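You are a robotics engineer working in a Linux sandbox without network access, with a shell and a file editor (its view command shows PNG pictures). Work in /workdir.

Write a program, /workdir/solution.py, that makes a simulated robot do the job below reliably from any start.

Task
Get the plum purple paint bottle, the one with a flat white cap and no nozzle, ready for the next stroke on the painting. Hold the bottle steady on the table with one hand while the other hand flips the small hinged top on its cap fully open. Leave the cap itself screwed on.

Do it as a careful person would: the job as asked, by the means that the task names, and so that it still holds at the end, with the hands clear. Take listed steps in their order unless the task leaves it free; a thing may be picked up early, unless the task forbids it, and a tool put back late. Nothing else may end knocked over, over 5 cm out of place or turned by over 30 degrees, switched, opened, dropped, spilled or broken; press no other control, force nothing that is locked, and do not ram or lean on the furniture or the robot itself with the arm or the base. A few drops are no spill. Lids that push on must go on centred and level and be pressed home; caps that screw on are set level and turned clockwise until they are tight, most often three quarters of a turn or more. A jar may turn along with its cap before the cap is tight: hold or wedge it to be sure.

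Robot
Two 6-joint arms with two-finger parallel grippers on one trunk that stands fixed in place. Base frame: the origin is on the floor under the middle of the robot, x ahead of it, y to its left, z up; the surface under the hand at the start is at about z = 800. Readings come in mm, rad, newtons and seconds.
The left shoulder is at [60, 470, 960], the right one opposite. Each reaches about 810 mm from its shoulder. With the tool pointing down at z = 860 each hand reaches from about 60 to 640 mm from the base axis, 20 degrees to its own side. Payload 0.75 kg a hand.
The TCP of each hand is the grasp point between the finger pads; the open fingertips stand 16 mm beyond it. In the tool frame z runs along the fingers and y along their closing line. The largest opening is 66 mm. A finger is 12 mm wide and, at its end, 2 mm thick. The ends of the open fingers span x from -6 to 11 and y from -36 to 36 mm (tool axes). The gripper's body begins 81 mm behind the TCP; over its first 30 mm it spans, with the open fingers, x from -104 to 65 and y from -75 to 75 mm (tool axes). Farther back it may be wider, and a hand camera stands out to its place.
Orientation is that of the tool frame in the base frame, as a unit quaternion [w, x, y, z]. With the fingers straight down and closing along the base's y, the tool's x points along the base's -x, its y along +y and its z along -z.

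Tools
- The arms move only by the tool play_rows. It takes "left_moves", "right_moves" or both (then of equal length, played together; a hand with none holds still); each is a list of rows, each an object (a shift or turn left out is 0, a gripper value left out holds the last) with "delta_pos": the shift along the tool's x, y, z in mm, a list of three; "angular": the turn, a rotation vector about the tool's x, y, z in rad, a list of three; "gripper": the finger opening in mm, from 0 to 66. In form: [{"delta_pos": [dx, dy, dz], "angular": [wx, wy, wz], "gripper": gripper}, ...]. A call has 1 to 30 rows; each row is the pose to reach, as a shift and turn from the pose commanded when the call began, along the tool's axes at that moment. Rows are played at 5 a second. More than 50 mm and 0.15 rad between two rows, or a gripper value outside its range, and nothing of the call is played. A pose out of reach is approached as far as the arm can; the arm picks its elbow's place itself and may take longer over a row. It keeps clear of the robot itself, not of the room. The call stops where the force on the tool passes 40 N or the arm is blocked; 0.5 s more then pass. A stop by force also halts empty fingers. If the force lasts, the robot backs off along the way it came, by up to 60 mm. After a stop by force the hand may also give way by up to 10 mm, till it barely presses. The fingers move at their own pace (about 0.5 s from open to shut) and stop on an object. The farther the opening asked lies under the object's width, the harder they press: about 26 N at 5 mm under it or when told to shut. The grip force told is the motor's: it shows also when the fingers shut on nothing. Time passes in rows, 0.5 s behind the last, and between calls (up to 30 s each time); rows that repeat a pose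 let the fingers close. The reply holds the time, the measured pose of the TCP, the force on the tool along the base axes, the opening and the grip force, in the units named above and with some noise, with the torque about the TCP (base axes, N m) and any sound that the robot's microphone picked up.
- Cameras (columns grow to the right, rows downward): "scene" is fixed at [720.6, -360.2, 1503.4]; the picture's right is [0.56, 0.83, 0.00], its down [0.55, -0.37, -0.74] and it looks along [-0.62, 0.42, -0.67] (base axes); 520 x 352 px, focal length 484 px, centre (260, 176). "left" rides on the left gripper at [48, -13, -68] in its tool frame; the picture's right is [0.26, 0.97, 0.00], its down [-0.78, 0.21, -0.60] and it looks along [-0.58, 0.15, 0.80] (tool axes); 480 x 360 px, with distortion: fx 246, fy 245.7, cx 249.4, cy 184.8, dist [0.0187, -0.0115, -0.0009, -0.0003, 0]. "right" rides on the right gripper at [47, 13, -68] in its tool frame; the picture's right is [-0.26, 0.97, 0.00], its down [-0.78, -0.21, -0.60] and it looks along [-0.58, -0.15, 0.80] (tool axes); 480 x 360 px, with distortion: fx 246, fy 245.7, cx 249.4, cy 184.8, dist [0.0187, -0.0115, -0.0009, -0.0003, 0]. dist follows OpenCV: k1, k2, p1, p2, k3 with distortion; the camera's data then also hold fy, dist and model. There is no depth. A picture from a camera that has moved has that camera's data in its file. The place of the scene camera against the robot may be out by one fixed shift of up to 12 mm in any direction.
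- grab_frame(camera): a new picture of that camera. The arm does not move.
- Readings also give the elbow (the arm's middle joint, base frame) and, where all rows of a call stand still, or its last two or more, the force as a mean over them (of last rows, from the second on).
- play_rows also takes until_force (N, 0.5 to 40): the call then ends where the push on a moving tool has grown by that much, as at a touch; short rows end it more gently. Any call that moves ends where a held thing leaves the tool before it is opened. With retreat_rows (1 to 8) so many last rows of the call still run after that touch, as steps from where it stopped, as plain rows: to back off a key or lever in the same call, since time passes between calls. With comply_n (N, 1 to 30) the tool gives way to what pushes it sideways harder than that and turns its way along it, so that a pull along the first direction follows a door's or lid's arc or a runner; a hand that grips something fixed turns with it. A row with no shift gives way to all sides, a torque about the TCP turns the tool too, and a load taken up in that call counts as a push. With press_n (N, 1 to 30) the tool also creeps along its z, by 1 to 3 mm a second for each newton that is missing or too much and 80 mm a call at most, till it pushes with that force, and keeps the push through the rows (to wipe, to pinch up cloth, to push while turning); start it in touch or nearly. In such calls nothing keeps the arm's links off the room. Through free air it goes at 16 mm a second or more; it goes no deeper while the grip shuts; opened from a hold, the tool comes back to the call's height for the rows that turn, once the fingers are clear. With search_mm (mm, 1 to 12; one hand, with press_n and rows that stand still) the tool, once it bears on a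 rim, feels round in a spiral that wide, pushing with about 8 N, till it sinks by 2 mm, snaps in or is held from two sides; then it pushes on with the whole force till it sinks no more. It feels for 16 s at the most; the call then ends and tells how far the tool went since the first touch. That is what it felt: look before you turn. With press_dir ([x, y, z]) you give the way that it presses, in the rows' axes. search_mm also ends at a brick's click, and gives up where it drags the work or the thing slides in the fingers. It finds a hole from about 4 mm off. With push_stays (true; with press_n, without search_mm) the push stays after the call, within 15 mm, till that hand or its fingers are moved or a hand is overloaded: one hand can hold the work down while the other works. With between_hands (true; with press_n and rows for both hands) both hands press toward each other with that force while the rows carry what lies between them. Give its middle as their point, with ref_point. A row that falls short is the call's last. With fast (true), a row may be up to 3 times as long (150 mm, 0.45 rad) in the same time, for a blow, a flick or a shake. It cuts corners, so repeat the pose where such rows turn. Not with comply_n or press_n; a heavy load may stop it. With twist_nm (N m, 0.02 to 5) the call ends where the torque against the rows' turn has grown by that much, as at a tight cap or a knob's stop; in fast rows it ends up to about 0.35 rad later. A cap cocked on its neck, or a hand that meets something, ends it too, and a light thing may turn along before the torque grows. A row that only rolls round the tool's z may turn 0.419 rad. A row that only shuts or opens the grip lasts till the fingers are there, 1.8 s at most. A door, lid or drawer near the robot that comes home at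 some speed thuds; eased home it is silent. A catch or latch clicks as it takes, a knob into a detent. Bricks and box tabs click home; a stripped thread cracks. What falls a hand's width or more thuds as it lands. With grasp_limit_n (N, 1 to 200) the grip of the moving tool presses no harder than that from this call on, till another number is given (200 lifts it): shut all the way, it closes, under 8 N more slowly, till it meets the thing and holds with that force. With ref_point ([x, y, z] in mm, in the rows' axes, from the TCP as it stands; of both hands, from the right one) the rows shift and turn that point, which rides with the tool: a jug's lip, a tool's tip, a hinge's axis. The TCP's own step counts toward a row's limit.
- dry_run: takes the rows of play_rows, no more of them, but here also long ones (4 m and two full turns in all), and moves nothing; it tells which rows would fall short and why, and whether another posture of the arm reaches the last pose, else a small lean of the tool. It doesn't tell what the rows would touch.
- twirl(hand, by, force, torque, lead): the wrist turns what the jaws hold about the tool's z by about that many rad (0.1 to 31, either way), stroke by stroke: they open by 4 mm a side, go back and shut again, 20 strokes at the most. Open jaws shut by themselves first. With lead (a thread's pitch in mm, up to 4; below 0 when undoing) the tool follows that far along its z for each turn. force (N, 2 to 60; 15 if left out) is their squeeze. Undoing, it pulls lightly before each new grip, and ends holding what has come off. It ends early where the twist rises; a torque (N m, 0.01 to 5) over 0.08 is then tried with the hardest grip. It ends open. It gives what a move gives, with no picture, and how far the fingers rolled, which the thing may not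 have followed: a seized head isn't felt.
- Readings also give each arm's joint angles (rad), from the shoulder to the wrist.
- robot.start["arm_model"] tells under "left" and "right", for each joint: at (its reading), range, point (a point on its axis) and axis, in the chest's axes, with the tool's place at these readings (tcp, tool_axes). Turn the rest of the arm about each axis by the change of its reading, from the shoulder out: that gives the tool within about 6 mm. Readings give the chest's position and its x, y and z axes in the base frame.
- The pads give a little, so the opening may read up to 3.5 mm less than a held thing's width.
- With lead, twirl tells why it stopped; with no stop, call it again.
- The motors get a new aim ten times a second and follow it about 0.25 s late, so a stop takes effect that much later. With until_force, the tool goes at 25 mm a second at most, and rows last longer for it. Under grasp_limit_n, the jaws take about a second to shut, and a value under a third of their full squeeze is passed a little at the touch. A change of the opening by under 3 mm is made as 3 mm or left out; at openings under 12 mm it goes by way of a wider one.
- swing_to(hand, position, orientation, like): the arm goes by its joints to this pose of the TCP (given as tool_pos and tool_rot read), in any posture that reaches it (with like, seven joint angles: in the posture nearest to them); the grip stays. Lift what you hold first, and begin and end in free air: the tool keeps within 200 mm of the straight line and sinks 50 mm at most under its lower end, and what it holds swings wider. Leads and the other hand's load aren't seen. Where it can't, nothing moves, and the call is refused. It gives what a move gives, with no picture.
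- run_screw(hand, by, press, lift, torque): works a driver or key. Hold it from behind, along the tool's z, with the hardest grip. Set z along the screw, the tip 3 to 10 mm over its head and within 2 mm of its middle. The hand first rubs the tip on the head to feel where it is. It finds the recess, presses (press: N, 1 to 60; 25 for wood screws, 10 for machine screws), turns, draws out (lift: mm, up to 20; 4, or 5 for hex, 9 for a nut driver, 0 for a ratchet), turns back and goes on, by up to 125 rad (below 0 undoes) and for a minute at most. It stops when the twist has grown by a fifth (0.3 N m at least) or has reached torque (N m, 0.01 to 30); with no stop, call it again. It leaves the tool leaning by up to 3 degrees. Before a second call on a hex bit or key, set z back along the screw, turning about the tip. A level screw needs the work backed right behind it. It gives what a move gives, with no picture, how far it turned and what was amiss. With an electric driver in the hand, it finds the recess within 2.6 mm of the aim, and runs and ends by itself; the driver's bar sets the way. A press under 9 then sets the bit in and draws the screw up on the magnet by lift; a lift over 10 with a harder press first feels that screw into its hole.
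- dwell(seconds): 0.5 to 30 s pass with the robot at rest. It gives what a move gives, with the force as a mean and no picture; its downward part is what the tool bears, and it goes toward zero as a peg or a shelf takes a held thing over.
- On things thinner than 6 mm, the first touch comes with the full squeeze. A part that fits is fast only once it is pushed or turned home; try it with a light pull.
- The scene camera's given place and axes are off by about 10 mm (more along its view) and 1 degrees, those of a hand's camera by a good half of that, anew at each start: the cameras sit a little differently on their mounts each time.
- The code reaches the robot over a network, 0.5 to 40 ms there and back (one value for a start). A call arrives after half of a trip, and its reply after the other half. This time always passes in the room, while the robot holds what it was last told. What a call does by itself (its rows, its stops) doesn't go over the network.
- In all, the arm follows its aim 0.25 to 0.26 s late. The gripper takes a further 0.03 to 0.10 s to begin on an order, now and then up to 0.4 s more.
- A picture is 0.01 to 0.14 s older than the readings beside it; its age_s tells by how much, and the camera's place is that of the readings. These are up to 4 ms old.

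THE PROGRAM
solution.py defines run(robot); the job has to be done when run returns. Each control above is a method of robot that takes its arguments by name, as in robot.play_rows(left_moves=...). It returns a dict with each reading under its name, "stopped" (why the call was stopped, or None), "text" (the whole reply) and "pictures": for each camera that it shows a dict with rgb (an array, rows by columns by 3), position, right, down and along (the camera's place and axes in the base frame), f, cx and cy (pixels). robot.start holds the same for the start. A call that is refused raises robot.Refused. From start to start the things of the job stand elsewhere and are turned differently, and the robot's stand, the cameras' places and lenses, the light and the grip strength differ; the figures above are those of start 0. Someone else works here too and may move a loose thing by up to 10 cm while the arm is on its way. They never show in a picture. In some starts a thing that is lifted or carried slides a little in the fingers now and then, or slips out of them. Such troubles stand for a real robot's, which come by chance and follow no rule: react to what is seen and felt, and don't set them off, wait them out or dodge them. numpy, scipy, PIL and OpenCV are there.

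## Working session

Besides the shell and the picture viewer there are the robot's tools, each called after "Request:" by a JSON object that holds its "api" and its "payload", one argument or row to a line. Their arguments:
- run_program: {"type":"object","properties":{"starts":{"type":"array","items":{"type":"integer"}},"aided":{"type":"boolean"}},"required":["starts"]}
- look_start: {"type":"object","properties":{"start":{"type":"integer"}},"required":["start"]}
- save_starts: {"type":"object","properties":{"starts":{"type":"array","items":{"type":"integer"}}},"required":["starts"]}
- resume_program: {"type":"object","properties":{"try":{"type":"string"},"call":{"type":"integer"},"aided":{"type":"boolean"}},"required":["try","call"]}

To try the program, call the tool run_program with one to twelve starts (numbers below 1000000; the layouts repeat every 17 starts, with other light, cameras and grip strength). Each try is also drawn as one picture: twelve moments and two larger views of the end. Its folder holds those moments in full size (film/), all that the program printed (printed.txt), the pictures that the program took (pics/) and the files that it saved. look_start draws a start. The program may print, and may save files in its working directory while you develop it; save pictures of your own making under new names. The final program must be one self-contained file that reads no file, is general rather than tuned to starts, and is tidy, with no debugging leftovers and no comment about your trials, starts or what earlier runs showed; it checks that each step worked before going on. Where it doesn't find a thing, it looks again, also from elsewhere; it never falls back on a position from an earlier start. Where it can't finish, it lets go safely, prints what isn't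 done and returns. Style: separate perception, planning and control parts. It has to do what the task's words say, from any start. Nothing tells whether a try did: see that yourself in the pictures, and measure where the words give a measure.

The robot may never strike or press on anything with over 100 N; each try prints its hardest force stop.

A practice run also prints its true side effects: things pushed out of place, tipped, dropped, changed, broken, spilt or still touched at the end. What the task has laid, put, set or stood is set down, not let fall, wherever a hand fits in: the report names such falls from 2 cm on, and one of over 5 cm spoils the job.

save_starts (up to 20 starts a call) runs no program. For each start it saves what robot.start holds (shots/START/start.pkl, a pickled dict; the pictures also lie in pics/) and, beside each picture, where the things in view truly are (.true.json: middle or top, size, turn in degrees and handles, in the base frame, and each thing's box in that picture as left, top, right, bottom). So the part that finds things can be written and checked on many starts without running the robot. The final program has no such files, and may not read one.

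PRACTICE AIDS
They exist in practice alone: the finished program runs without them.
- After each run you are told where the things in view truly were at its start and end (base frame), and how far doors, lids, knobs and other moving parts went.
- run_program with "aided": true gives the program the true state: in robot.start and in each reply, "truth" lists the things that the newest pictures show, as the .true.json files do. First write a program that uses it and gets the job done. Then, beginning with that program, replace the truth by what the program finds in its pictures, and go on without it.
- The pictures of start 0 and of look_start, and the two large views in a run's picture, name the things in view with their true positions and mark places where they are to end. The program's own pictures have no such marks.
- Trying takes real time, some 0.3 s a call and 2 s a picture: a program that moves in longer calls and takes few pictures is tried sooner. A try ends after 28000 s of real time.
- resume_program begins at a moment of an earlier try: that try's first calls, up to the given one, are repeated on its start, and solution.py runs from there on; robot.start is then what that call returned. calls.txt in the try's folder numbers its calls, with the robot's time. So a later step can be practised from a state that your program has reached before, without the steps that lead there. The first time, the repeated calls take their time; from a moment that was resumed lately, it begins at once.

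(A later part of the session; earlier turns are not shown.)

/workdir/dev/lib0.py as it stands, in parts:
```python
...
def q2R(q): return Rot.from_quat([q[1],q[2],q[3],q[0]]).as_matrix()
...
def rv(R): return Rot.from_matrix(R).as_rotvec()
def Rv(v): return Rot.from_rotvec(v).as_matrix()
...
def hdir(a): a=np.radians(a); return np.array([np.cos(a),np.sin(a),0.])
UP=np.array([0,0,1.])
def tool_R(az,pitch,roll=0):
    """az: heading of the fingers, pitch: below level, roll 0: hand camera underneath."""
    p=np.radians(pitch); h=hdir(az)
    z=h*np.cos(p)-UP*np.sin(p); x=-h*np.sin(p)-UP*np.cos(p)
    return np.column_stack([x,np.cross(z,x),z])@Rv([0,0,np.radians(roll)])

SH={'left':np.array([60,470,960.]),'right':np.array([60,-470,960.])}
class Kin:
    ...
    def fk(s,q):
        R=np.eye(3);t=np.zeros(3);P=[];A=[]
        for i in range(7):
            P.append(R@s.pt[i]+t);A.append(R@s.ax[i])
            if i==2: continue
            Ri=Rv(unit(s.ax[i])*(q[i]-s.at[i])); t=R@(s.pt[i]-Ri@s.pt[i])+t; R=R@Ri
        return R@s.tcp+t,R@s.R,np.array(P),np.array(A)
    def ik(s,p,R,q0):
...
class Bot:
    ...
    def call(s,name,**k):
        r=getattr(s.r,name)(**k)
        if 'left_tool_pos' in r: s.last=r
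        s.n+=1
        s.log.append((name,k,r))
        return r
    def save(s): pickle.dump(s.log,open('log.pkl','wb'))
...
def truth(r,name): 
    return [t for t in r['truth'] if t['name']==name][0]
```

View /workdir/dev/m.png

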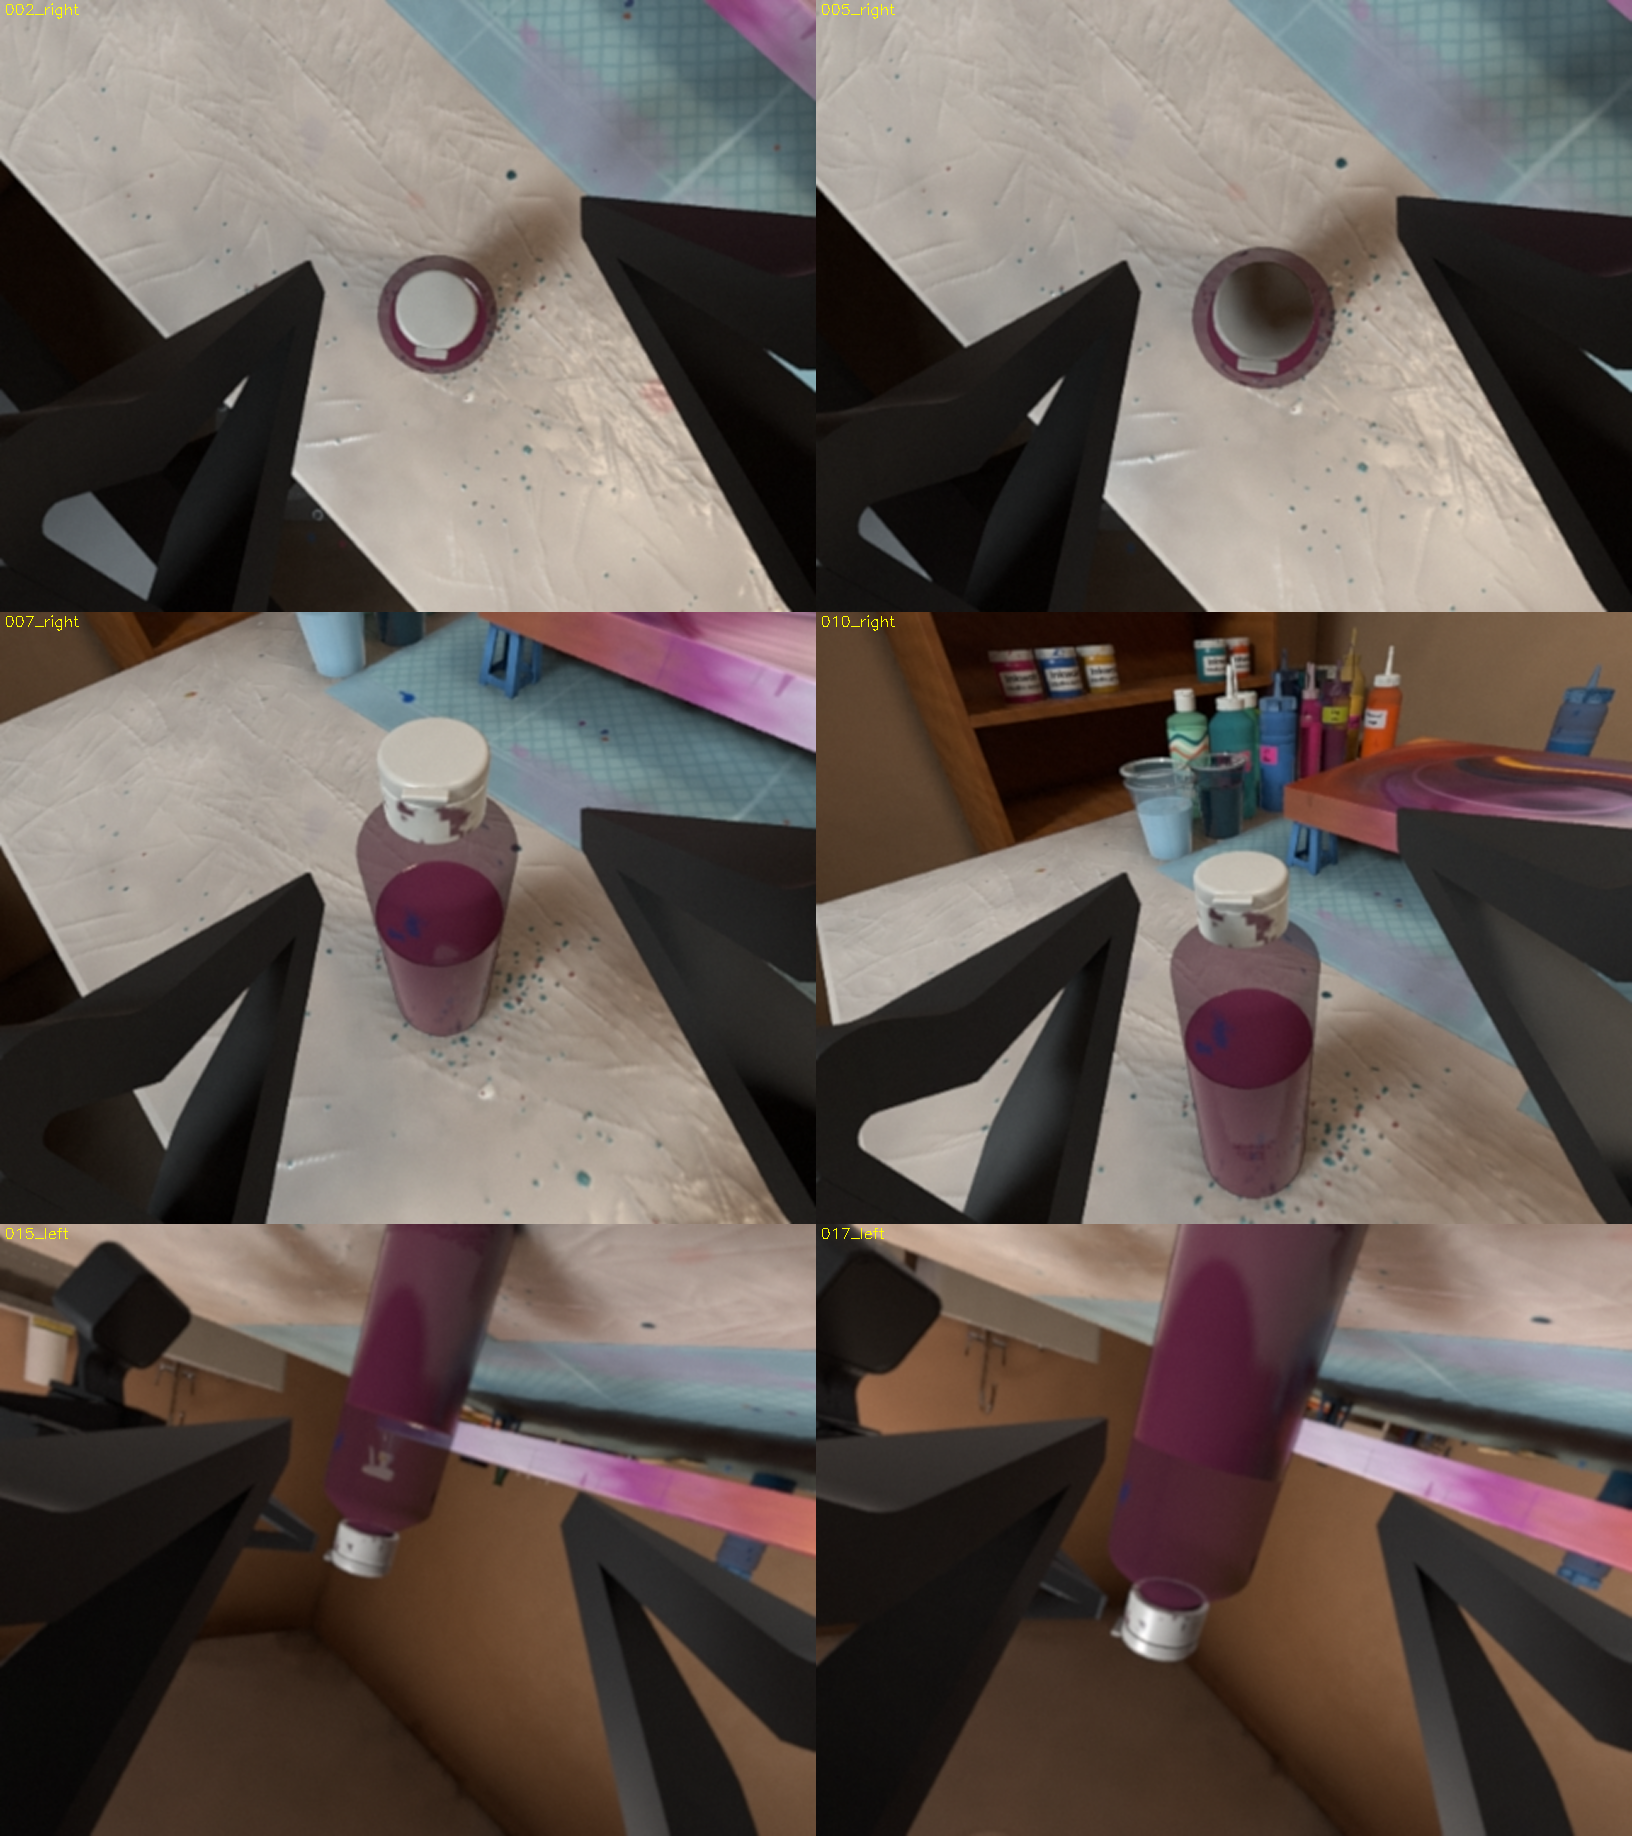

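```bash
cd /workdir; cat >> dev/lib0.py <<'E'

class Arm:
    """tracks the commanded pose"""
    def __init__(s,b,h): s.b=b;s.h=h;s.k=b.kin[h];s.cp=None
    def q(s): return np.array(s.b.last[s.h+'_joint angles'])
    def swing(s,p,R,like=None):
        r=s.b.swing(s.h,p,R,like); s.cp,s.cR=np.array(p,float),R; s.cq=s.k.ik(p,R,s.q())[0]; return r
    def play(s,poses,grip=None,**k):
        rows=[]
        for p,R in poses:
            row={'delta_pos':(s.cR.T@(p-s.cp)).tolist(),'angular':rv(s.cR.T@R).tolist()}
            if grip is not None: row['gripper']=grip
            rows.append(row)
        r=s.b.call('play_rows',**{s.h+'_moves':rows},**k)
        s.cp,s.cR=poses[-1]; s.cq=s.k.ik(s.cp,s.cR,s.cq)[0]
        return r
    def playq(s,qs,**k):
        r=s.play([s.k.fk(q)[:2] for q in qs],**k); s.cq=np.array(qs[-1]); return r
E
cat > dev/e2.py <<'E'
np.set_printoptions(precision=1,suppress=True,linewidth=200)
def run(robot):
    b=Bot(robot)
    try:
        lid=truth(robot.start,'plum flip top'); c=np.array(lid['centre'])
        h='right';a=Arm(b,h)
        az=np.degrees(np.arctan2(*(c-SH[h])[1::-1]))
        R=tool_R(az,40,150)
        p=c+UP*90-hdir(az)*10
        a.swing(p,R)
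        def rep(t): print(b.n,t,'cmd',(a.cq-q0)*1000,'meas',(a.q()-q0)*1000,'err',(a.cq-a.q())*1000,b.last[h+'_ft_force'],b.last[h+'_wrist_torque'],b.last['stopped'])
        q0=a.cq.copy(); rep('start')
        b.call('dwell',seconds=2);rep('dwell')
        for j in [0,1,3,4,5,6]:
            for d in [0.02,0.04,0.06,0.05,0.04,0.02,0,-0.02,-0.04,-0.06,-0.04,0]:
                q=q0.copy();q[j]+=d
                a.playq([q]);rep(f'j{j}')
                if d in (0.06,0,-0.06): b.call('grab_frame',camera=h)
        b.call('dwell',seconds=3);rep('dwell')
    finally:
        b.save()
E
cat dev/lib0.py dev/e2.py > solution.py
```

```text
(no output)
```

Request:
{"api": "run_program", "payload": {
  "starts": [0],
  "aided": true
}}

```text
start 0: the program ran to its end; ended at 61 s after 99 calls; force stops 0; side effects: none; picture: runs/004_start0/film.png
truly, at the start (base frame, mm): plum paint bottle middle [435.0, -69.0, 880.0], turned -51.0 degrees; plum flip top middle [435.0, -69.0, 967.0], turned to -0.0 degrees (shut 0.0, open 130.0); plum bottle cap middle [435.0, -69.0, 956.0], turned -51.0 degrees
truly, at the end (base frame, mm): plum paint bottle middle [435.0, -69.0, 880.0], turned -51.0 degrees; plum flip top middle [435.0, -69.0, 967.0], turned to -0.0 degrees (shut 0.0, open 130.0); plum bottle cap middle [435.0, -69.0, 956.0], turned -51.0 degrees; canvas riser middle [726.0, 124.0, 830.0], turned -90.0 degrees; sky blue cup lid middle [631.0, 284.0, 894.0], turned -90.0 degrees
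truly, parts that move: plum flip top turns from 0 (shut) to 130 (open) degrees: -0 at the start, -0 to -0 on the way, -0 at the end
.4, 0.9, 1.7] [0.38, -0.2, -0.02] None
81 j5 cmd [0. 0. 0. 0. 0. 0. 0.] meas [  1.4  10.    0.    3.5  -1.  -11.8  -1.1] err [ -1.4 -10.    0.   -3.5   1.   11.8   1.1] [2.9, 4.1, 3.7] [0.25, -0.35, 0.0] None
83 j6 cmd [ 0.  0.  0.  0.  0.  0. 20.] meas [ 1.4 10.   0.   3.5 -3.   0.2 24.9] err [ -1.4 -10.    0.   -3.5   3.   -0.2  -4.9] [-1.3, -2.2, 0.3] [0.37, -0.22, -0.03] None
84 j6 cmd [ 0.  0.  0.  0.  0.  0. 40.] meas [ 1.4 10.   0.   3.5 -3.   0.2 34.9] err [ -1.4 -10.    0.   -3.5   3.   -0.2   5.1] [-0.3, 0.7, 1.6] [0.03, -0.25, 0.06] None
85 j6 cmd [ 0.  0.  0.  0.  0.  0. 60.] meas [ 1.4 10.   0.   3.5 -3.   0.2 60.9] err [ -1.4 -10.    0.   -3.5   3.   -0.2  -0.9] [-1.9, -1.1, 0.2] [0.32, -0.25, 0.05] None
87 j6 cmd [ 0.  0.  0.  0.  0.  0. 50.] meas [  1.4  10.    0.    5.5 -11.    0.2  66.9] err [ -1.4 -10.    0.   -5.5  11.   -0.2 -16.9] [4.0, 2.3, 4.1] [-0.13, 0.24, -0.03] None
88 j6 cmd [ 0.  0.  0.  0.  0.  0. 40.] meas [  1.4  12.    0.    5.5 -10.    0.2  55.9] err [ -1.4 -12.    0.   -5.5  10.   -0.2 -15.9] [0.9, 1.5, 1.9] [-0.05, -0.08, 0.03] None
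89 j6 cmd [ 0.  0.  0.  0.  0.  0. 20.] meas [ 1.4 12.   0.   5.5 -1.   0.2 25.9] err [ -1.4 -12.    0.   -5.5   1.   -0.2  -5.9] [1.5, 2.6, 3.2] [-0.17, 0.06, 0.02] None
90 j6 cmd [0. 0. 0. 0. 0. 0. 0.] meas [ 1.4 12.   0.   5.5 -1.   0.2  4.9] err [ -1.4 -12.    0.   -5.5   1.   -0.2  -4.9] [-3.5, -2.1, 0.1] [0.01, 0.07, -0.01] None
92 j6 cmd [  0.   0.   0.   0.   0.   0. -20.] meas [ 1.4 12.   0.   5.5 -1.   0.2 -8.1] err [ -1.4 -12.    0.   -5.5   1.   -0.2 -11.9] [-1.8, -2.9, 0.7] [0.08, 0.1, -0.05] None
93 j6 cmd [  0.   0.   0.   0.   0.   0. -40.] meas [  1.4  12.    0.    5.5  -3.   -0.8 -35.1] err [ -1.4 -12.    0.   -5.5   3.    0.8  -4.9] [-1.5, -0.2, 2.3] [-0.17, 0.08, -0.01] None
94 j6 cmd [  0.   0.   0.   0.   0.   0. -60.] meas [  1.4  12.    0.    5.5  -1.   -0.8 -56.1] err [ -1.4 -12.    0.   -5.5   1.    0.8  -3.9] [1.2, 2.2, 1.9] [-0.03, -0.04, -0.02] None
96 j6 cmd [  0.   0.   0.   0.   0.   0. -40.] meas [  1.4  12.    0.    5.5   4.    0.2 -43.1] err [ -1.4 -12.    0.   -5.5  -4.   -0.2   3.1] [-0.2, -1.5, -1.7] [0.37, -0.23, -0.01] None
97 j6 cmd [0. 0. 0. 0. 0. 0. 0.] meas [ 1.4 12.   0.   5.5  1.   0.2 -5.1] err [ -1.4 -12.    0.   -5.5  -1.   -0.2   5.1] [-1.2, -0.3, 2.9] [-0.41, 0.22, 0.05] None
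99 dwell cmd [0. 0. 0. 0. 0. 0. 0.] meas [ 1.4 12.   0.   5.5  1.   0.2 -3.1] err [ -1.4 -12.    0.   -5.5  -1.   -0.2   3.1] [-1.0, 0.0, 2.0] [-0.39, 0.17, 0.08] None
```

```bash
cd /workdir; cut -c1-230 runs/004_start0/printed.txt
```

```text
1 start cmd [0. 0. 0. 0. 0. 0. 0.] meas [-1.6  3.   0.  -4.5 -1.  16.2  1.9] err [  1.6  -3.    0.    4.5   1.  -16.2  -1.9] [1.8, 0.5, 7.2] [-0.29, 0.36, -0.02] None
2 dwell cmd [0. 0. 0. 0. 0. 0. 0.] meas [-1.6  5.   0.   0.5 -3.   6.2  1.9] err [ 1.6 -5.   0.  -0.5  3.  -6.2 -1.9] [1.2, 0.1, 5.3] [-0.28, 0.32, 0.01] None
3 j0 cmd [20.  0.  0.  0.  0.  0.  0.] meas [ 21.4   5.    0.    0.5 -10.    6.2  15.9] err [ -1.4  -5.    0.   -0.5  10.   -6.2 -15.9] [-0.5, -2.0, 3.3] [0.14, 0.0, -0.01] None
4 j0 cmd [40.  0.  0.  0.  0.  0.  0.] meas [36.4  5.   0.   0.5  4.   6.2 -1.1] err [ 3.6 -5.   0.  -0.5 -4.  -6.2  1.1] [0.9, -1.2, 2.4] [0.31, -0.19, 0.01] None
5 j0 cmd [60.  0.  0.  0.  0.  0.  0.] meas [57.4  5.   0.   0.5 -1.   7.2  4.9] err [ 2.6 -5.   0.  -0.5  1.  -7.2 -4.9] [-1.0, -3.3, 0.1] [0.32, -0.16, -0.01] None
7 j0 cmd [50.  0.  0.  0.  0.  0.  0.] meas [ 50.4   5.    0.    0.5  15.    7.2 -14.1] err [ -0.4  -5.    0.   -0.5 -15.   -7.2  14.1] [-7.1, -6.0, -0.8] [0.25, -0.37, 0.0] None
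8 j0 cmd [40.  0.  0.  0.  0.  0.  0.] meas [45.4  6.   0.   0.5 -1.   2.2  1.9] err [-5.4 -6.   0.  -0.5  1.  -2.2 -1.9] [-1.2, -0.2, 3.8] [-0.01, 0.07, -0.03] None
9 j0 cmd [20.  0.  0.  0.  0.  0.  0.] meas [22.4  6.   0.   2.5  8.   2.2 -7.1] err [-2.4 -6.   0.  -2.5 -8.  -2.2  7.1] [0.9, 0.8, 4.6] [0.1, -0.02, 0.02] None
10 j0 cmd [0. 0. 0. 0. 0. 0. 0.] meas [  0.4   6.    0.    2.5  15.    4.2 -14.1] err [ -0.4  -6.    0.   -2.5 -15.   -4.2  14.1] [-1.4, 0.6, 1.8] [0.24, -0.29, 0.02] None
12 j0 cmd [-20.   0.   0.   0.   0.   0.   0.] meas [-15.6   6.    0.    2.5  -6.    4.2   3.9] err [-4.4 -6.   0.  -2.5  6.  -4.2 -3.9] [-2.5, -2.0, 3.0] [0.02, 0.13, -0.01] None
13 j0 cmd [-40.   0.   0.   0.   0.   0.   0.] meas [-40.6   8.    0.    2.5   2.    4.2  -5.1] err [ 0.6 -8.   0.  -2.5 -2.  -4.2  5.1] [-6.0, -5.8, 0.0] [0.17, -0.32, 0.01] None
14 j0 cmd [-60.   0.   0.   0.   0.   0.   0.] meas [-62.6   8.    0.    2.5  18.    0.2 -19.1] err [  2.6  -8.    0.   -2.5 -18.   -0.2  19.1] [-0.9, -0.4, 4.3] [-0.06, 0.01, -0.04] None
16 j0 cmd [-40.   0.   0.   0.   0.   0.   0.] meas [-43.6   8.    0.    2.5  -1.    0.2  -0.1] err [ 3.6 -8.   0.  -2.5  1.  -0.2  0.1] [1.0, 0.5, 3.4] [0.03, -0.1, -0.01] None
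17 j0 cmd [0. 0. 0. 0. 0. 0. 0.] meas [-6.6  8.   0.   3.5  9.   0.2 -8.1] err [ 6.6 -8.   0.  -3.5 -9.  -0.2  8.1] [0.9, 0.9, 1.8] [0.24, -0.36, -0.01] None
19 j1 cmd [ 0. 20.  0.  0.  0.  0.  0.] meas [-3.6 24.   0.   3.5  2.   0.2 -0.1] err [ 3.6 -4.   0.  -3.5 -2.  -0.2  0.1] [-2.5, -3.9, 2.0] [0.29, -0.11, -0.01] None
20 j1 cmd [ 0. 40.  0.  0.  0.  0.  0.] meas [-1.6 47.   0.   5.5  4.   0.2 -5.1] err [ 1.6 -7.   0.  -5.5 -4.  -0.2  5.1] [-2.2, -4.0, 2.9] [-0.09, 0.11, 0.01] None
21 j1 cmd [ 0. 60.  0.  0.  0.  0.  0.] meas [-1.6 66.   0.   3.5 -3.   4.2  3.9] err [ 1.6 -6.   0.  -3.5  3.  -4.2 -3.9] [-6.8, -9.6, -1.5] [0.34, -0.21, -0.01] None
23 j1 cmd [ 0. 50.  0.  0.  0.  0.  0.] meas [-1.6 66.   0.   3.5 -1.   6.2  3.9] err [  1.6 -16.    0.   -3.5   1.   -6.2  -3.9] [1.2, 2.3, 1.6] [-0.3, 0.15, 0.07] None
24 j1 cmd [ 0. 40.  0.  0.  0.  0.  0.] meas [-1.6 66.   0.   3.5 -6.   6.2  6.9] err [  1.6 -26.    0.   -3.5   6.   -6.2  -6.9] [1.9, -0.6, -3.5] [0.11, 0.06, -0.01] None
25 j1 cmd [ 0. 20.  0.  0.  0.  0.  0.] meas [-1.6 62.   0.   3.5  2.   6.2 -5.1] err [  1.6 -42.    0.   -3.5  -2.   -6.2   5.1] [4.3, 4.8, -7.0] [0.25, -0.34, -0.01] None
26 j1 cmd [0. 0. 0. 0. 0. 0. 0.] meas [-1.6 36.   0.   3.5  2.   4.2 -5.1] err [  1.6 -36.    0.   -3.5  -2.   -4.2   5.1] [10.4, 11.1, 1.1] [-0.23, 0.05, -0.01] None
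28 j1 cmd [  0. -20.   0.   0.   0.   0.   0.] meas [-1.6 19.   0.   3.5  2.   4.2 -5.1] err [  1.6 -39.    0.   -3.5  -2.   -4.2   5.1] [11.8, 12.1, 1.2] [-0.31, 0.29, 0.01] None
29 j1 cmd [  0. -40.   0.   0.   0.   0.   0.] meas [-1.6 -4.   0.   5.5  1.   4.2 -1.1] err [  1.6 -36.    0.   -5.5  -1.   -4.2   1.1] [9.4, 7.2, -1.4] [0.16, -0.02, 0.02] None
30 j1 cmd [  0. -60.   0.   0.   0.   0.   0.] meas [  0.4 -21.    0.    5.5  -1.    4.2   3.9] err [ -0.4 -39.    0.   -5.5   1.   -4.2  -3.9] [7.7, 5.8, -4.0] [0.23, -0.13, -0.01] None
32 j1 cmd [  0. -40.   0.   0.   0.   0.   0.] meas [  0.4 -23.    0.    7.5 -11.    0.2  10.9] err [ -0.4 -17.    0.   -7.5  11.   -0.2 -10.9] [5.7, 3.1, -0.2] [0.24, -0.1, -0.01] None
33 j1 cmd [0. 0. 0. 0. 0. 0. 0.] meas [ 0.4 -1.   0.   9.5  4.   2.2 -3.1] err [-0.4  1.   0.  -9.5 -4.  -2.2  3.1] [-2.5, -1.7, 2.5] [0.06, -0.13, 0.01] None
35 j3 cmd [ 0.  0.  0. 20.  0.  0.  0.] meas [ 0.4  1.   0.  21.5  1.  -0.8 -0.1] err [-0.4 -1.   0.  -1.5 -1.   0.8  0.1] [1.5, 0.4, 6.0] [0.12, 0.0, -0.04] None
36 j3 cmd [ 0.  0.  0. 40.  0.  0.  0.] meas [ 0.4  3.   0.  44.5 -3.  -2.8  1.9] err [-0.4 -3.   0.  -4.5  3.   2.8 -1.9] [2.4, 0.3, 5.1] [0.02, 0.07, 0.0] None
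37 j3 cmd [ 0.  0.  0. 60.  0.  0.  0.] meas [  1.4   5.    0.   59.5 -10.   -2.8  11.9] err [ -1.4  -5.    0.    0.5  10.    2.8 -11.9] [1.5, 0.1, 6.6] [-0.07, 0.18, 0.01] None
39 j3 cmd [ 0.  0.  0. 50.  0.  0.  0.] meas [  1.4   6.    0.   59.5 -10.    4.2  11.9] err [ -1.4  -6.    0.   -9.5  10.   -4.2 -11.9] [-3.4, -4.8, 1.4] [-0.36, 0.27, -0.01] None
40 j3 cmd [ 0.  0.  0. 40.  0.  0.  0.] meas [  1.4   6.    0.   49.5 -10.    6.2   8.9] err [-1.4 -6.   0.  -9.5 10.  -6.2 -8.9] [-8.8, -8.8, -3.0] [-0.07, -0.04, 0.01] None
41 j3 cmd [ 0.  0.  0. 20.  0.  0.  0.] meas [ 1.4  6.   0.  33.5 -3.   6.2  6.9] err [ -1.4  -6.    0.  -13.5   3.   -6.2  -6.9] [-8.3, -8.2, -3.0] [-0.21, 0.1, 0.01] None
42 j3 cmd [0. 0. 0. 0. 0. 0. 0.] meas [ 1.4  6.   0.  12.5 -8.   6.2 13.9] err [ -1.4  -6.    0.  -12.5   8.   -6.2 -13.9] [-7.4, -10.3, -3.5] [-0.02, 0.11, 0.05] None
44 j3 cmd [  0.   0.   0. -20.   0.   0.   0.] meas [ 3.4  6.   0.  -2.5  6.   4.2 -7.1] err [ -3.4  -6.    0.  -17.5  -6.   -4.2   7.1] [-9.5, -7.5, -2.8] [-0.41, 0.24, 0.02] None
45 j3 cmd [  0.   0.   0. -40.   0.   0.   0.] meas [  1.4   6.    0.  -29.5 -10.    6.2  11.9] err [ -1.4  -6.    0.  -10.5  10.   -6.2 -11.9] [-7.4, -10.4, -5.9] [0.35, -0.25, 0.01] None
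46 j3 cmd [  0.   0.   0. -60.   0.   0.   0.] meas [  1.4   6.    0.  -51.5   6.   11.2  -5.1] err [ -1.4  -6.    0.   -8.5  -6.  -11.2   5.1] [-7.3, -6.2, -2.1] [-0.29, 0.12, 0.01] None
48 j3 cmd [  0.   0.   0. -40.   0.   0.   0.] meas [  3.4   6.    0.  -43.5  -8.    7.2   8.9] err [-3.4 -6.   0.   3.5  8.  -7.2 -8.9] [2.3, 2.6, 4.5] [-0.19, 0.07, -0.01] None
49 j3 cmd [0. 0. 0. 0. 0. 0. 0.] meas [ 3.4  6.   0.  -6.5 -3.   4.2 -0.1] err [-3.4 -6.   0.   6.5  3.  -4.2  0.1] [1.8, 1.8, 3.9] [0.28, -0.13, 0.01] None
51 j4 cmd [ 0.  0.  0.  0. 20.  0.  0.] meas [ 3.4  6.   0.  -2.5  6.   4.2 11.9] err [ -3.4  -6.    0.    2.5  14.   -4.2 -11.9] [-0.4, -2.4, 2.4] [0.25, -0.22, 0.0] None
52 j4 cmd [ 0.  0.  0.  0. 40.  0.  0.] meas [ 3.4  6.   0.  -2.5 39.   4.2  1.9] err [-3.4 -6.   0.   2.5  1.  -4.2 -1.9] [-2.0, 0.7, 2.0] [0.22, -0.38, -0.01] None
53 j4 cmd [ 0.  0.  0.  0. 60.  0.  0.] meas [ 3.4  8.   0.  -1.5 48.   6.2 11.9] err [ -3.4  -8.    0.    1.5  12.   -6.2 -11.9] [-0.3, -1.6, 2.1] [0.23, -0.32, 0.03] None
55 j4 cmd [ 0.  0.  0.  0. 50.  0.  0.] meas [ 3.4  8.   0.  -1.5 51.   6.2 -0.1] err [-3.4 -8.   0.   1.5 -1.  -6.2  0.1] [1.3, 1.7, 4.2] [-0.06, -0.06, -0.01] None
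56 j4 cmd [ 0.  0.  0.  0. 40.  0.  0.] meas [ 3.4  8.   0.  -1.5 43.   6.2 -0.1] err [-3.4 -8.   0.   1.5 -3.  -6.2  0.1] [1.3, 0.4, 4.3] [0.0, 0.16, 0.0] None
57 j4 cmd [ 0.  0.  0.  0. 20.  0.  0.] meas [ 3.4  8.   0.  -1.5 16.   6.2  4.9] err [-3.4 -8.   0.   1.5  4.  -6.2 -4.9] [-0.2, -1.2, 2.4] [0.03, 0.1, 0.02] None
58 j4 cmd [0. 0. 0. 0. 0. 0. 0.] meas [ 3.4  8.   0.  -1.5 -6.   6.2 13.9] err [ -3.4  -8.    0.    1.5   6.   -6.2 -13.9] [0.7, -0.9, 2.6] [0.08, 0.08, -0.02] None
60 j4 cmd [  0.   0.   0.   0. -20.   0.   0.] meas [  3.4   8.    0.    0.5 -24.    4.2   3.9] err [-3.4 -8.   0.  -0.5  4.  -4.2 -3.9] [2.8, 2.9, 6.6] [-0.27, 0.37, -0.02] None
61 j4 cmd [  0.   0.   0.   0. -40.   0.   0.] meas [  3.4   8.    0.    0.5 -41.    4.2   6.9] err [-3.4 -8.   0.  -0.5  1.  -4.2 -6.9] [-0.9, -0.3, 3.9] [0.07, 0.08, -0.01] None
62 j4 cmd [  0.   0.   0.   0. -60.   0.   0.] meas [  1.4   8.    0.    0.5 -55.    4.2  -3.1] err [-1.4 -8.   0.  -0.5 -5.  -4.2  3.1] [1.1, 0.6, 5.2] [-0.12, 0.3, -0.05] None
64 j4 cmd [  0.   0.   0.   0. -40.   0.   0.] meas [  1.4   8.    0.    2.5 -46.    4.2   3.9] err [-1.4 -8.   0.  -2.5  6.  -4.2 -3.9] [-0.4, 1.2, 5.3] [-0.37, 0.13, 0.02] None
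65 j4 cmd [0. 0. 0. 0. 0. 0. 0.] meas [ 1.4  8.   0.   2.5 -8.   4.2  3.9] err [-1.4 -8.   0.  -2.5  8.  -4.2 -3.9] [-2.0, -0.3, 1.5] [0.0, -0.14, 0.03] None
67 j5 cmd [ 0.  0.  0.  0.  0. 20.  0.] meas [ 1.4  8.   0.   2.5 -6.  11.2  4.9] err [-1.4 -8.   0.  -2.5  6.   8.8 -4.9] [1.7, 3.4, 3.6] [0.3, -0.37, 0.0] None
68 j5 cmd [ 0.  0.  0.  0.  0. 40.  0.] meas [ 1.4 10.   0.   2.5 -6.  39.2  4.9] err [ -1.4 -10.    0.   -2.5   6.    0.8  -4.9] [-3.8, -4.3, -2.2] [0.29, -0.25, 0.0] None
69 j5 cmd [ 0.  0.  0.  0.  0. 60.  0.] meas [ 1.4 10.   0.   2.5 -8.  58.2  4.9] err [ -1.4 -10.    0.   -2.5   8.    1.8  -4.9] [0.9, -0.5, 1.4] [0.34, -0.21, 0.01] None
71 j5 cmd [ 0.  0.  0.  0.  0. 50.  0.] meas [ 1.4 10.   0.   2.5 -6.  58.2  6.9] err [ -1.4 -10.    0.   -2.5   6.   -8.2  -6.9] [-2.9, -2.0, 0.4] [-0.02, -0.13, -0.02] None
72 j5 cmd [ 0.  0.  0.  0.  0. 40.  0.] meas [ 1.4 10.   0.   3.5 -1.  49.2  1.9] err [ -1.4 -10.    0.   -3.5   1.   -9.2  -1.9] [-0.7, -0.4, 3.8] [-0.26, 0.37, -0.01] None
73 j5 cmd [ 0.  0.  0.  0.  0. 20.  0.] meas [ 1.4 10.   0.   3.5  4.  30.2 -3.1] err [ -1.4 -10.    0.   -3.5  -4.  -10.2   3.1] [-0.9, -0.8, 2.0] [-0.22, 0.44, -0.03] None
74 j5 cmd [0. 0. 0. 0. 0. 0. 0.] meas [ 1.4 10.   0.   3.5  2.   2.2 -1.1] err [ -1.4 -10.    0.   -3.5  -2.   -2.2   1.1] [2.6, 2.8, 5.3] [-0.31, 0.35, -0.02] None
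76 j5 cmd [  0.   0.   0.   0.   0. -20.   0.] meas [  1.4  10.    0.    3.5   1.  -14.8  -1.1] err [ -1.4 -10.    0.   -3.5  -1.   -5.2   1.1] [0.1, -0.3, 4.1] [-0.27, 0.39, -0.02] None
77 j5 cmd [  0.   0.   0.   0.   0. -40.   0.] meas [  1.4  10.    0.    3.5  -3.  -26.8  -1.1] err [ -1.4 -10.    0.   -3.5   3.  -13.2   1.1] [-7.6, -9.3, -1.5] [-0.17, 0.27, -0.05] None
78 j5 cmd [  0.   0.   0.   0.   0. -60.   0.] meas [  1.4  10.    0.    3.5   9.  -49.8  -8.1] err [ -1.4 -10.    0.   -3.5  -9.  -10.2   8.1] [-5.4, -4.0, 1.4] [-0.43, 0.26, 0.05] None
80 j5 cmd [  0.   0.   0.   0.   0. -40.   0.] meas [  1.4  10.    0.    3.5  -4.  -47.8   3.9] err [ -1.4 -10.    0.   -3.5   4.    7.8  -3.9] [1.4, 0.9, 1.7] [0.38, -0.2, -0.02] None
81 j5 cmd [0. 0. 0. 0. 0. 0. 0.] meas [  1.4  10.    0.    3.5  -1.  -11.8  -1.1] err [ -1.4 -10.    0.   -3.5   1.   11.8   1.1] [2.9, 4.1, 3.7] [0.25, -0.35, 0.0] None
83 j6 cmd [ 0.  0.  0.  0.  0.  0. 20.] meas [ 1.4 10.   0.   3.5 -3.   0.2 24.9] err [ -1.4 -10.    0.   -3.5   3.   -0.2  -4.9] [-1.3, -2.2, 0.3] [0.37, -0.22, -0.03] None
84 j6 cmd [ 0.  0.  0.  0.  0.  0. 40.] meas [ 1.4 10.   0.   3.5 -3.   0.2 34.9] err [ -1.4 -10.    0.   -3.5   3.   -0.2   5.1] [-0.3, 0.7, 1.6] [0.03, -0.25, 0.06] None
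85 j6 cmd [ 0.  0.  0.  0.  0.  0. 60.] meas [ 1.4 10.   0.   3.5 -3.   0.2 60.9] err [ -1.4 -10.    0.   -3.5   3.   -0.2  -0.9] [-1.9, -1.1, 0.2] [0.32, -0.25, 0.05] None
87 j6 cmd [ 0.  0.  0.  0.  0.  0. 50.] meas [  1.4  10.    0.    5.5 -11.    0.2  66.9] err [ -1.4 -10.    0.   -5.5  11.   -0.2 -16.9] [4.0, 2.3, 4.1] [-0.13, 0.24, -0.03] None
88 j6 cmd [ 0.  0.  0.  0.  0.  0. 40.] meas [  1.4  12.    0.    5.5 -10.    0.2  55.9] err [ -1.4 -12.    0.   -5.5  10.   -0.2 -15.9] [0.9, 1.5, 1.9] [-0.05, -0.08, 0.03] None
89 j6 cmd [ 0.  0.  0.  0.  0.  0. 20.] meas [ 1.4 12.   0.   5.5 -1.   0.2 25.9] err [ -1.4 -12.    0.   -5.5   1.   -0.2  -5.9] [1.5, 2.6, 3.2] [-0.17, 0.06, 0.02] None
90 j6 cmd [0. 0. 0. 0. 0. 0. 0.] meas [ 1.4 12.   0.   5.5 -1.   0.2  4.9] err [ -1.4 -12.    0.   -5.5   1.   -0.2  -4.9] [-3.5, -2.1, 0.1] [0.01, 0.07, -0.01] None
92 j6 cmd [  0.   0.   0.   0.   0.   0. -20.] meas [ 1.4 12.   0.   5.5 -1.   0.2 -8.1] err [ -1.4 -12.    0.   -5.5   1.   -0.2 -11.9] [-1.8, -2.9, 0.7] [0.08, 0.1, -0.05] None
93 j6 cmd [  0.   0.   0.   0.   0.   0. -40.] meas [  1.4  12.    0.    5.5  -3.   -0.8 -35.1] err [ -1.4 -12.    0.   -5.5   3.    0.8  -4.9] [-1.5, -0.2, 2.3] [-0.17, 0.08, -0.01] None
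94 j6 cmd [  0.   0.   0.   0.   0.   0. -60.] meas [  1.4  12.    0.    5.5  -1.   -0.8 -56.1] err [ -1.4 -12.    0.   -5.5   1.    0.8  -3.9] [1.2, 2.2, 1.9] [-0.03, -0.04, -0.02] None
96 j6 cmd [  0.   0.   0.   0.   0.   0. -40.] meas [  1.4  12.    0.    5.5   4.    0.2 -43.1] err [ -1.4 -12.    0.   -5.5  -4.   -0.2   3.1] [-0.2, -1.5, -1.7] [0.37, -0.23, -0.01] None
97 j6 cmd [0. 0. 0. 0. 0. 0. 0.] meas [ 1.4 12.   0.   5.5  1.   0.2 -5.1] err [ -1.4 -12.    0.   -5.5  -1.   -0.2   5.1] [-1.2, -0.3, 2.9] [-0.41, 0.22, 0.05] None
99 dwell cmd [0. 0. 0. 0. 0. 0. 0.] meas [ 1.4 12.   0.   5.5  1.   0.2 -3.1] err [ -1.4 -12.    0.   -5.5  -1.   -0.2   3.1] [-1.0, 0.0, 2.0] [-0.39, 0.17, 0.08] None
```

```bash
cd /workdir; cat > dev/an2.py <<'E'
import sys; sys.path.insert(0,'dev')
from lib0 import *
np.set_printoptions(precision=3,suppress=True,linewidth=200)
st=pickle.load(open('shots/0/start.pkl','rb')); log=pickle.load(open('runs/004_start0/log.pkl','rb'))
k=Kin(st['arm_model']['right'],np.array([0,0,960.]))
E=[];T=[]
for name,a,r in log:
    if name=='swing_to': cp,cR=np.array(a['position']),q2R(a['orientation'])
    elif name=='play_rows':
        row=a['right_moves'][-1]; cp=cp+cR@row['delta_pos']; cR=cR@Rv(row['angular'])
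    else: continue
    q=np.array(r['right_joint angles']); cq=k.ik(cp,cR,q)[0]
    p,R,P,A=k.fk(q)
    J=np.vstack([np.cross(A,p-P).T/1000,A.T]); tau=J.T@np.r_[r['right_ft_force'],r['right_wrist_torque']]
    E.append(cq-q);T.append(tau)
    if len(E)<4: print(p-r['right_tool_pos'],rv(R.T@q2R(r['right_tool_rot'])))
E=np.array(E);T=np.array(T)
for j in [0,1,3,4,5,6]:
    print(j,np.polyfit(E[:,j],T[:,j],1),np.corrcoef(E[:,j],T[:,j])[0,1],np.percentile(T[:,j],[5,50,95]))
E
python3 dev/an2.py
```

```text
[-0.284  0.135 -0.261] [-0.001  0.001  0.001]
[-0.344  0.422 -0.34 ] [-0. -0.  0.]
[ 0.529  0.227 -0.042] [-0.001 -0.001 -0.002]
0 [-67.481  -0.138] -0.2633140599401433 [-0.907 -0.04   0.749]
1 [-114.324   -2.158] -0.6996016907744237 [-2.614 -1.205  1.564]
3 [-305.724   -1.582] -0.611261465660087 [-3.052 -1.053  4.029]
4 [-3.395 -0.   ] -0.2825812763988663 [-0.109 -0.011  0.129]
5 [-88.761  -0.454] -0.3991099228593579 [-1.453 -0.403  2.116]
6 [-2.705  0.001] -0.2496775901063368 [-0.113  0.016  0.1  ]
```

```bash
cd /workdir; cat > dev/fing.py <<'E'
import sys; sys.path.insert(0,'dev')
from lib0 import *
np.set_printoptions(precision=2,suppress=True,linewidth=200)
def proj(pic,P):
    M=np.array([pic['right'],pic['down'],pic['along']]); X=(np.asarray(P,float)-pic['position'])@M.T
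    x,y=X[...,0]/X[...,2],X[...,1]/X[...,2]
    if 'dist' in pic:
        k1,k2,p1,p2,k3=pic['dist'];r2=x*x+y*y;g=1+k1*r2+k2*r2*r2+k3*r2**3
        x,y=x*g+2*p1*x*y+p2*(r2+2*x*x),y*g+p1*(r2+2*y*y)+2*p2*x*y
    return np.stack([pic['f']*x+pic['cx'],pic.get('fy',pic['f'])*y+pic['cy']],-1)
if __name__=='__main__':
  L=[]
  for s in range(17):
    st=pickle.load(open(f'shots/{s}/start.pkl','rb'))
    for h in ['right','left']:
        pic=st['pictures'][h];p=np.array(st[h+'_tool_pos']);R=q2R(st[h+'_tool_rot'])
        if h=='right': print(s,h,R.T@(pic['position']-p),R.T@pic['along'],R.T@pic['right'],pic['f'],pic['fy'],pic['cx'],pic['cy'],pic['dist'])
        if s<4:
            im=cv2.resize((255*(pic['rgb'][...,::-1]/255.)**0.6).astype('uint8'),None,fx=3,fy=3,interpolation=cv2.INTER_CUBIC)
            for x in(-6,6):
              for y in(-35,-33,33,35):
                u=proj(pic,p+R@[x,y,16]); cv2.circle(im,tuple(((u+.5)*3).astype(int)),2,(0,0,255),-1)
            L.append(im[250:700,300:1250])
  cv2.imwrite('dev/m.png',np.vstack([np.hstack(L[i:i+2]) for i in range(0,8,2)]))
E
python3 dev/fing.py
```

```text
0 right [ 47.48  12.79 -67.59] [-0.58 -0.15  0.8 ] [-0.26  0.97  0.  ] 246.0 245.7 249.4 184.8 [ 0.02 -0.01 -0.   -0.    0.  ]
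1 right [ 47.48  12.55 -67.72] [-0.58 -0.15  0.8 ] [-0.26  0.97  0.  ] 246.0 245.7 249.4 184.8 [ 0.02 -0.01 -0.   -0.    0.  ]
2 right [ 47.26  12.62 -67.67] [-0.58 -0.15  0.8 ] [-0.26  0.97  0.  ] 246.0 245.7 249.4 184.8 [ 0.02 -0.01 -0.   -0.    0.  ]
3 right [ 47.51  12.46 -67.62] [-0.58 -0.15  0.8 ] [-0.25  0.97  0.  ] 246.0 245.7 249.4 184.8 [ 0.02 -0.01 -0.   -0.    0.  ]
4 right [ 47.77  12.62 -67.74] [-0.58 -0.15  0.8 ] [-0.25  0.97 -0.  ] 246.0 245.7 249.4 184.8 [ 0.02 -0.01 -0.   -0.    0.  ]
5 right [ 47.58  12.28 -67.77] [-0.58 -0.15  0.8 ] [-0.26  0.97  0.  ] 246.0 245.7 249.4 184.8 [ 0.02 -0.01 -0.   -0.    0.  ]
6 right [ 47.71  12.62 -67.64] [-0.58 -0.15  0.8 ] [-0.25  0.97 -0.  ] 246.0 245.7 249.4 184.8 [ 0.02 -0.01 -0.   -0.    0.  ]
7 right [ 47.74  12.49 -67.57] [-0.58 -0.15  0.8 ] [-0.25  0.97 -0.  ] 246.0 245.7 249.4 184.8 [ 0.02 -0.01 -0.   -0.    0.  ]
8 right [ 47.57  12.76 -67.71] [-0.58 -0.15  0.8 ] [-0.25  0.97  0.  ] 246.0 245.7 249.4 184.8 [ 0.02 -0.01 -0.   -0.    0.  ]
9 right [ 47.38  12.68 -67.77] [-0.58 -0.15  0.8 ] [-0.26  0.97  0.  ] 246.0 245.7 249.4 184.8 [ 0.02 -0.01 -0.   -0.    0.  ]
10 right [ 47.79  12.88 -67.8 ] [-0.58 -0.15  0.8 ] [-0.26  0.97 -0.  ] 246.0 245.7 249.4 184.8 [ 0.02 -0.01 -0.   -0.    0.  ]
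11 right [ 47.61  12.62 -67.45] [-0.58 -0.15  0.8 ] [-0.26  0.97  0.  ] 246.0 245.7 249.4 184.8 [ 0.02 -0.01 -0.   -0.    0.  ]
12 right [ 47.63  12.32 -67.94] [-0.58 -0.15  0.8 ] [-0.25  0.97 -0.  ] 246.0 245.7 249.4 184.8 [ 0.02 -0.01 -0.   -0.    0.  ]
13 right [ 47.52  12.49 -68.  ] [-0.58 -0.15  0.8 ] [-0.26  0.97 -0.  ] 246.0 245.7 249.4 184.8 [ 0.02 -0.01 -0.   -0.    0.  ]
14 right [ 47.48  12.53 -67.78] [-0.58 -0.15  0.8 ] [-0.26  0.97 -0.  ] 246.0 245.7 249.4 184.8 [ 0.02 -0.01 -0.   -0.    0.  ]
15 right [ 47.58  12.59 -67.99] [-0.58 -0.15  0.8 ] [-0.26  0.97  0.  ] 246.0 245.7 249.4 184.8 [ 0.02 -0.01 -0.   -0.    0.  ]
16 right [ 47.38  12.75 -67.72] [-0.58 -0.16  0.8 ] [-0.26  0.97  0.  ] 246.0 245.7 249.4 184.8 [ 0.02 -0.01 -0.   -0.    0.  ]
```

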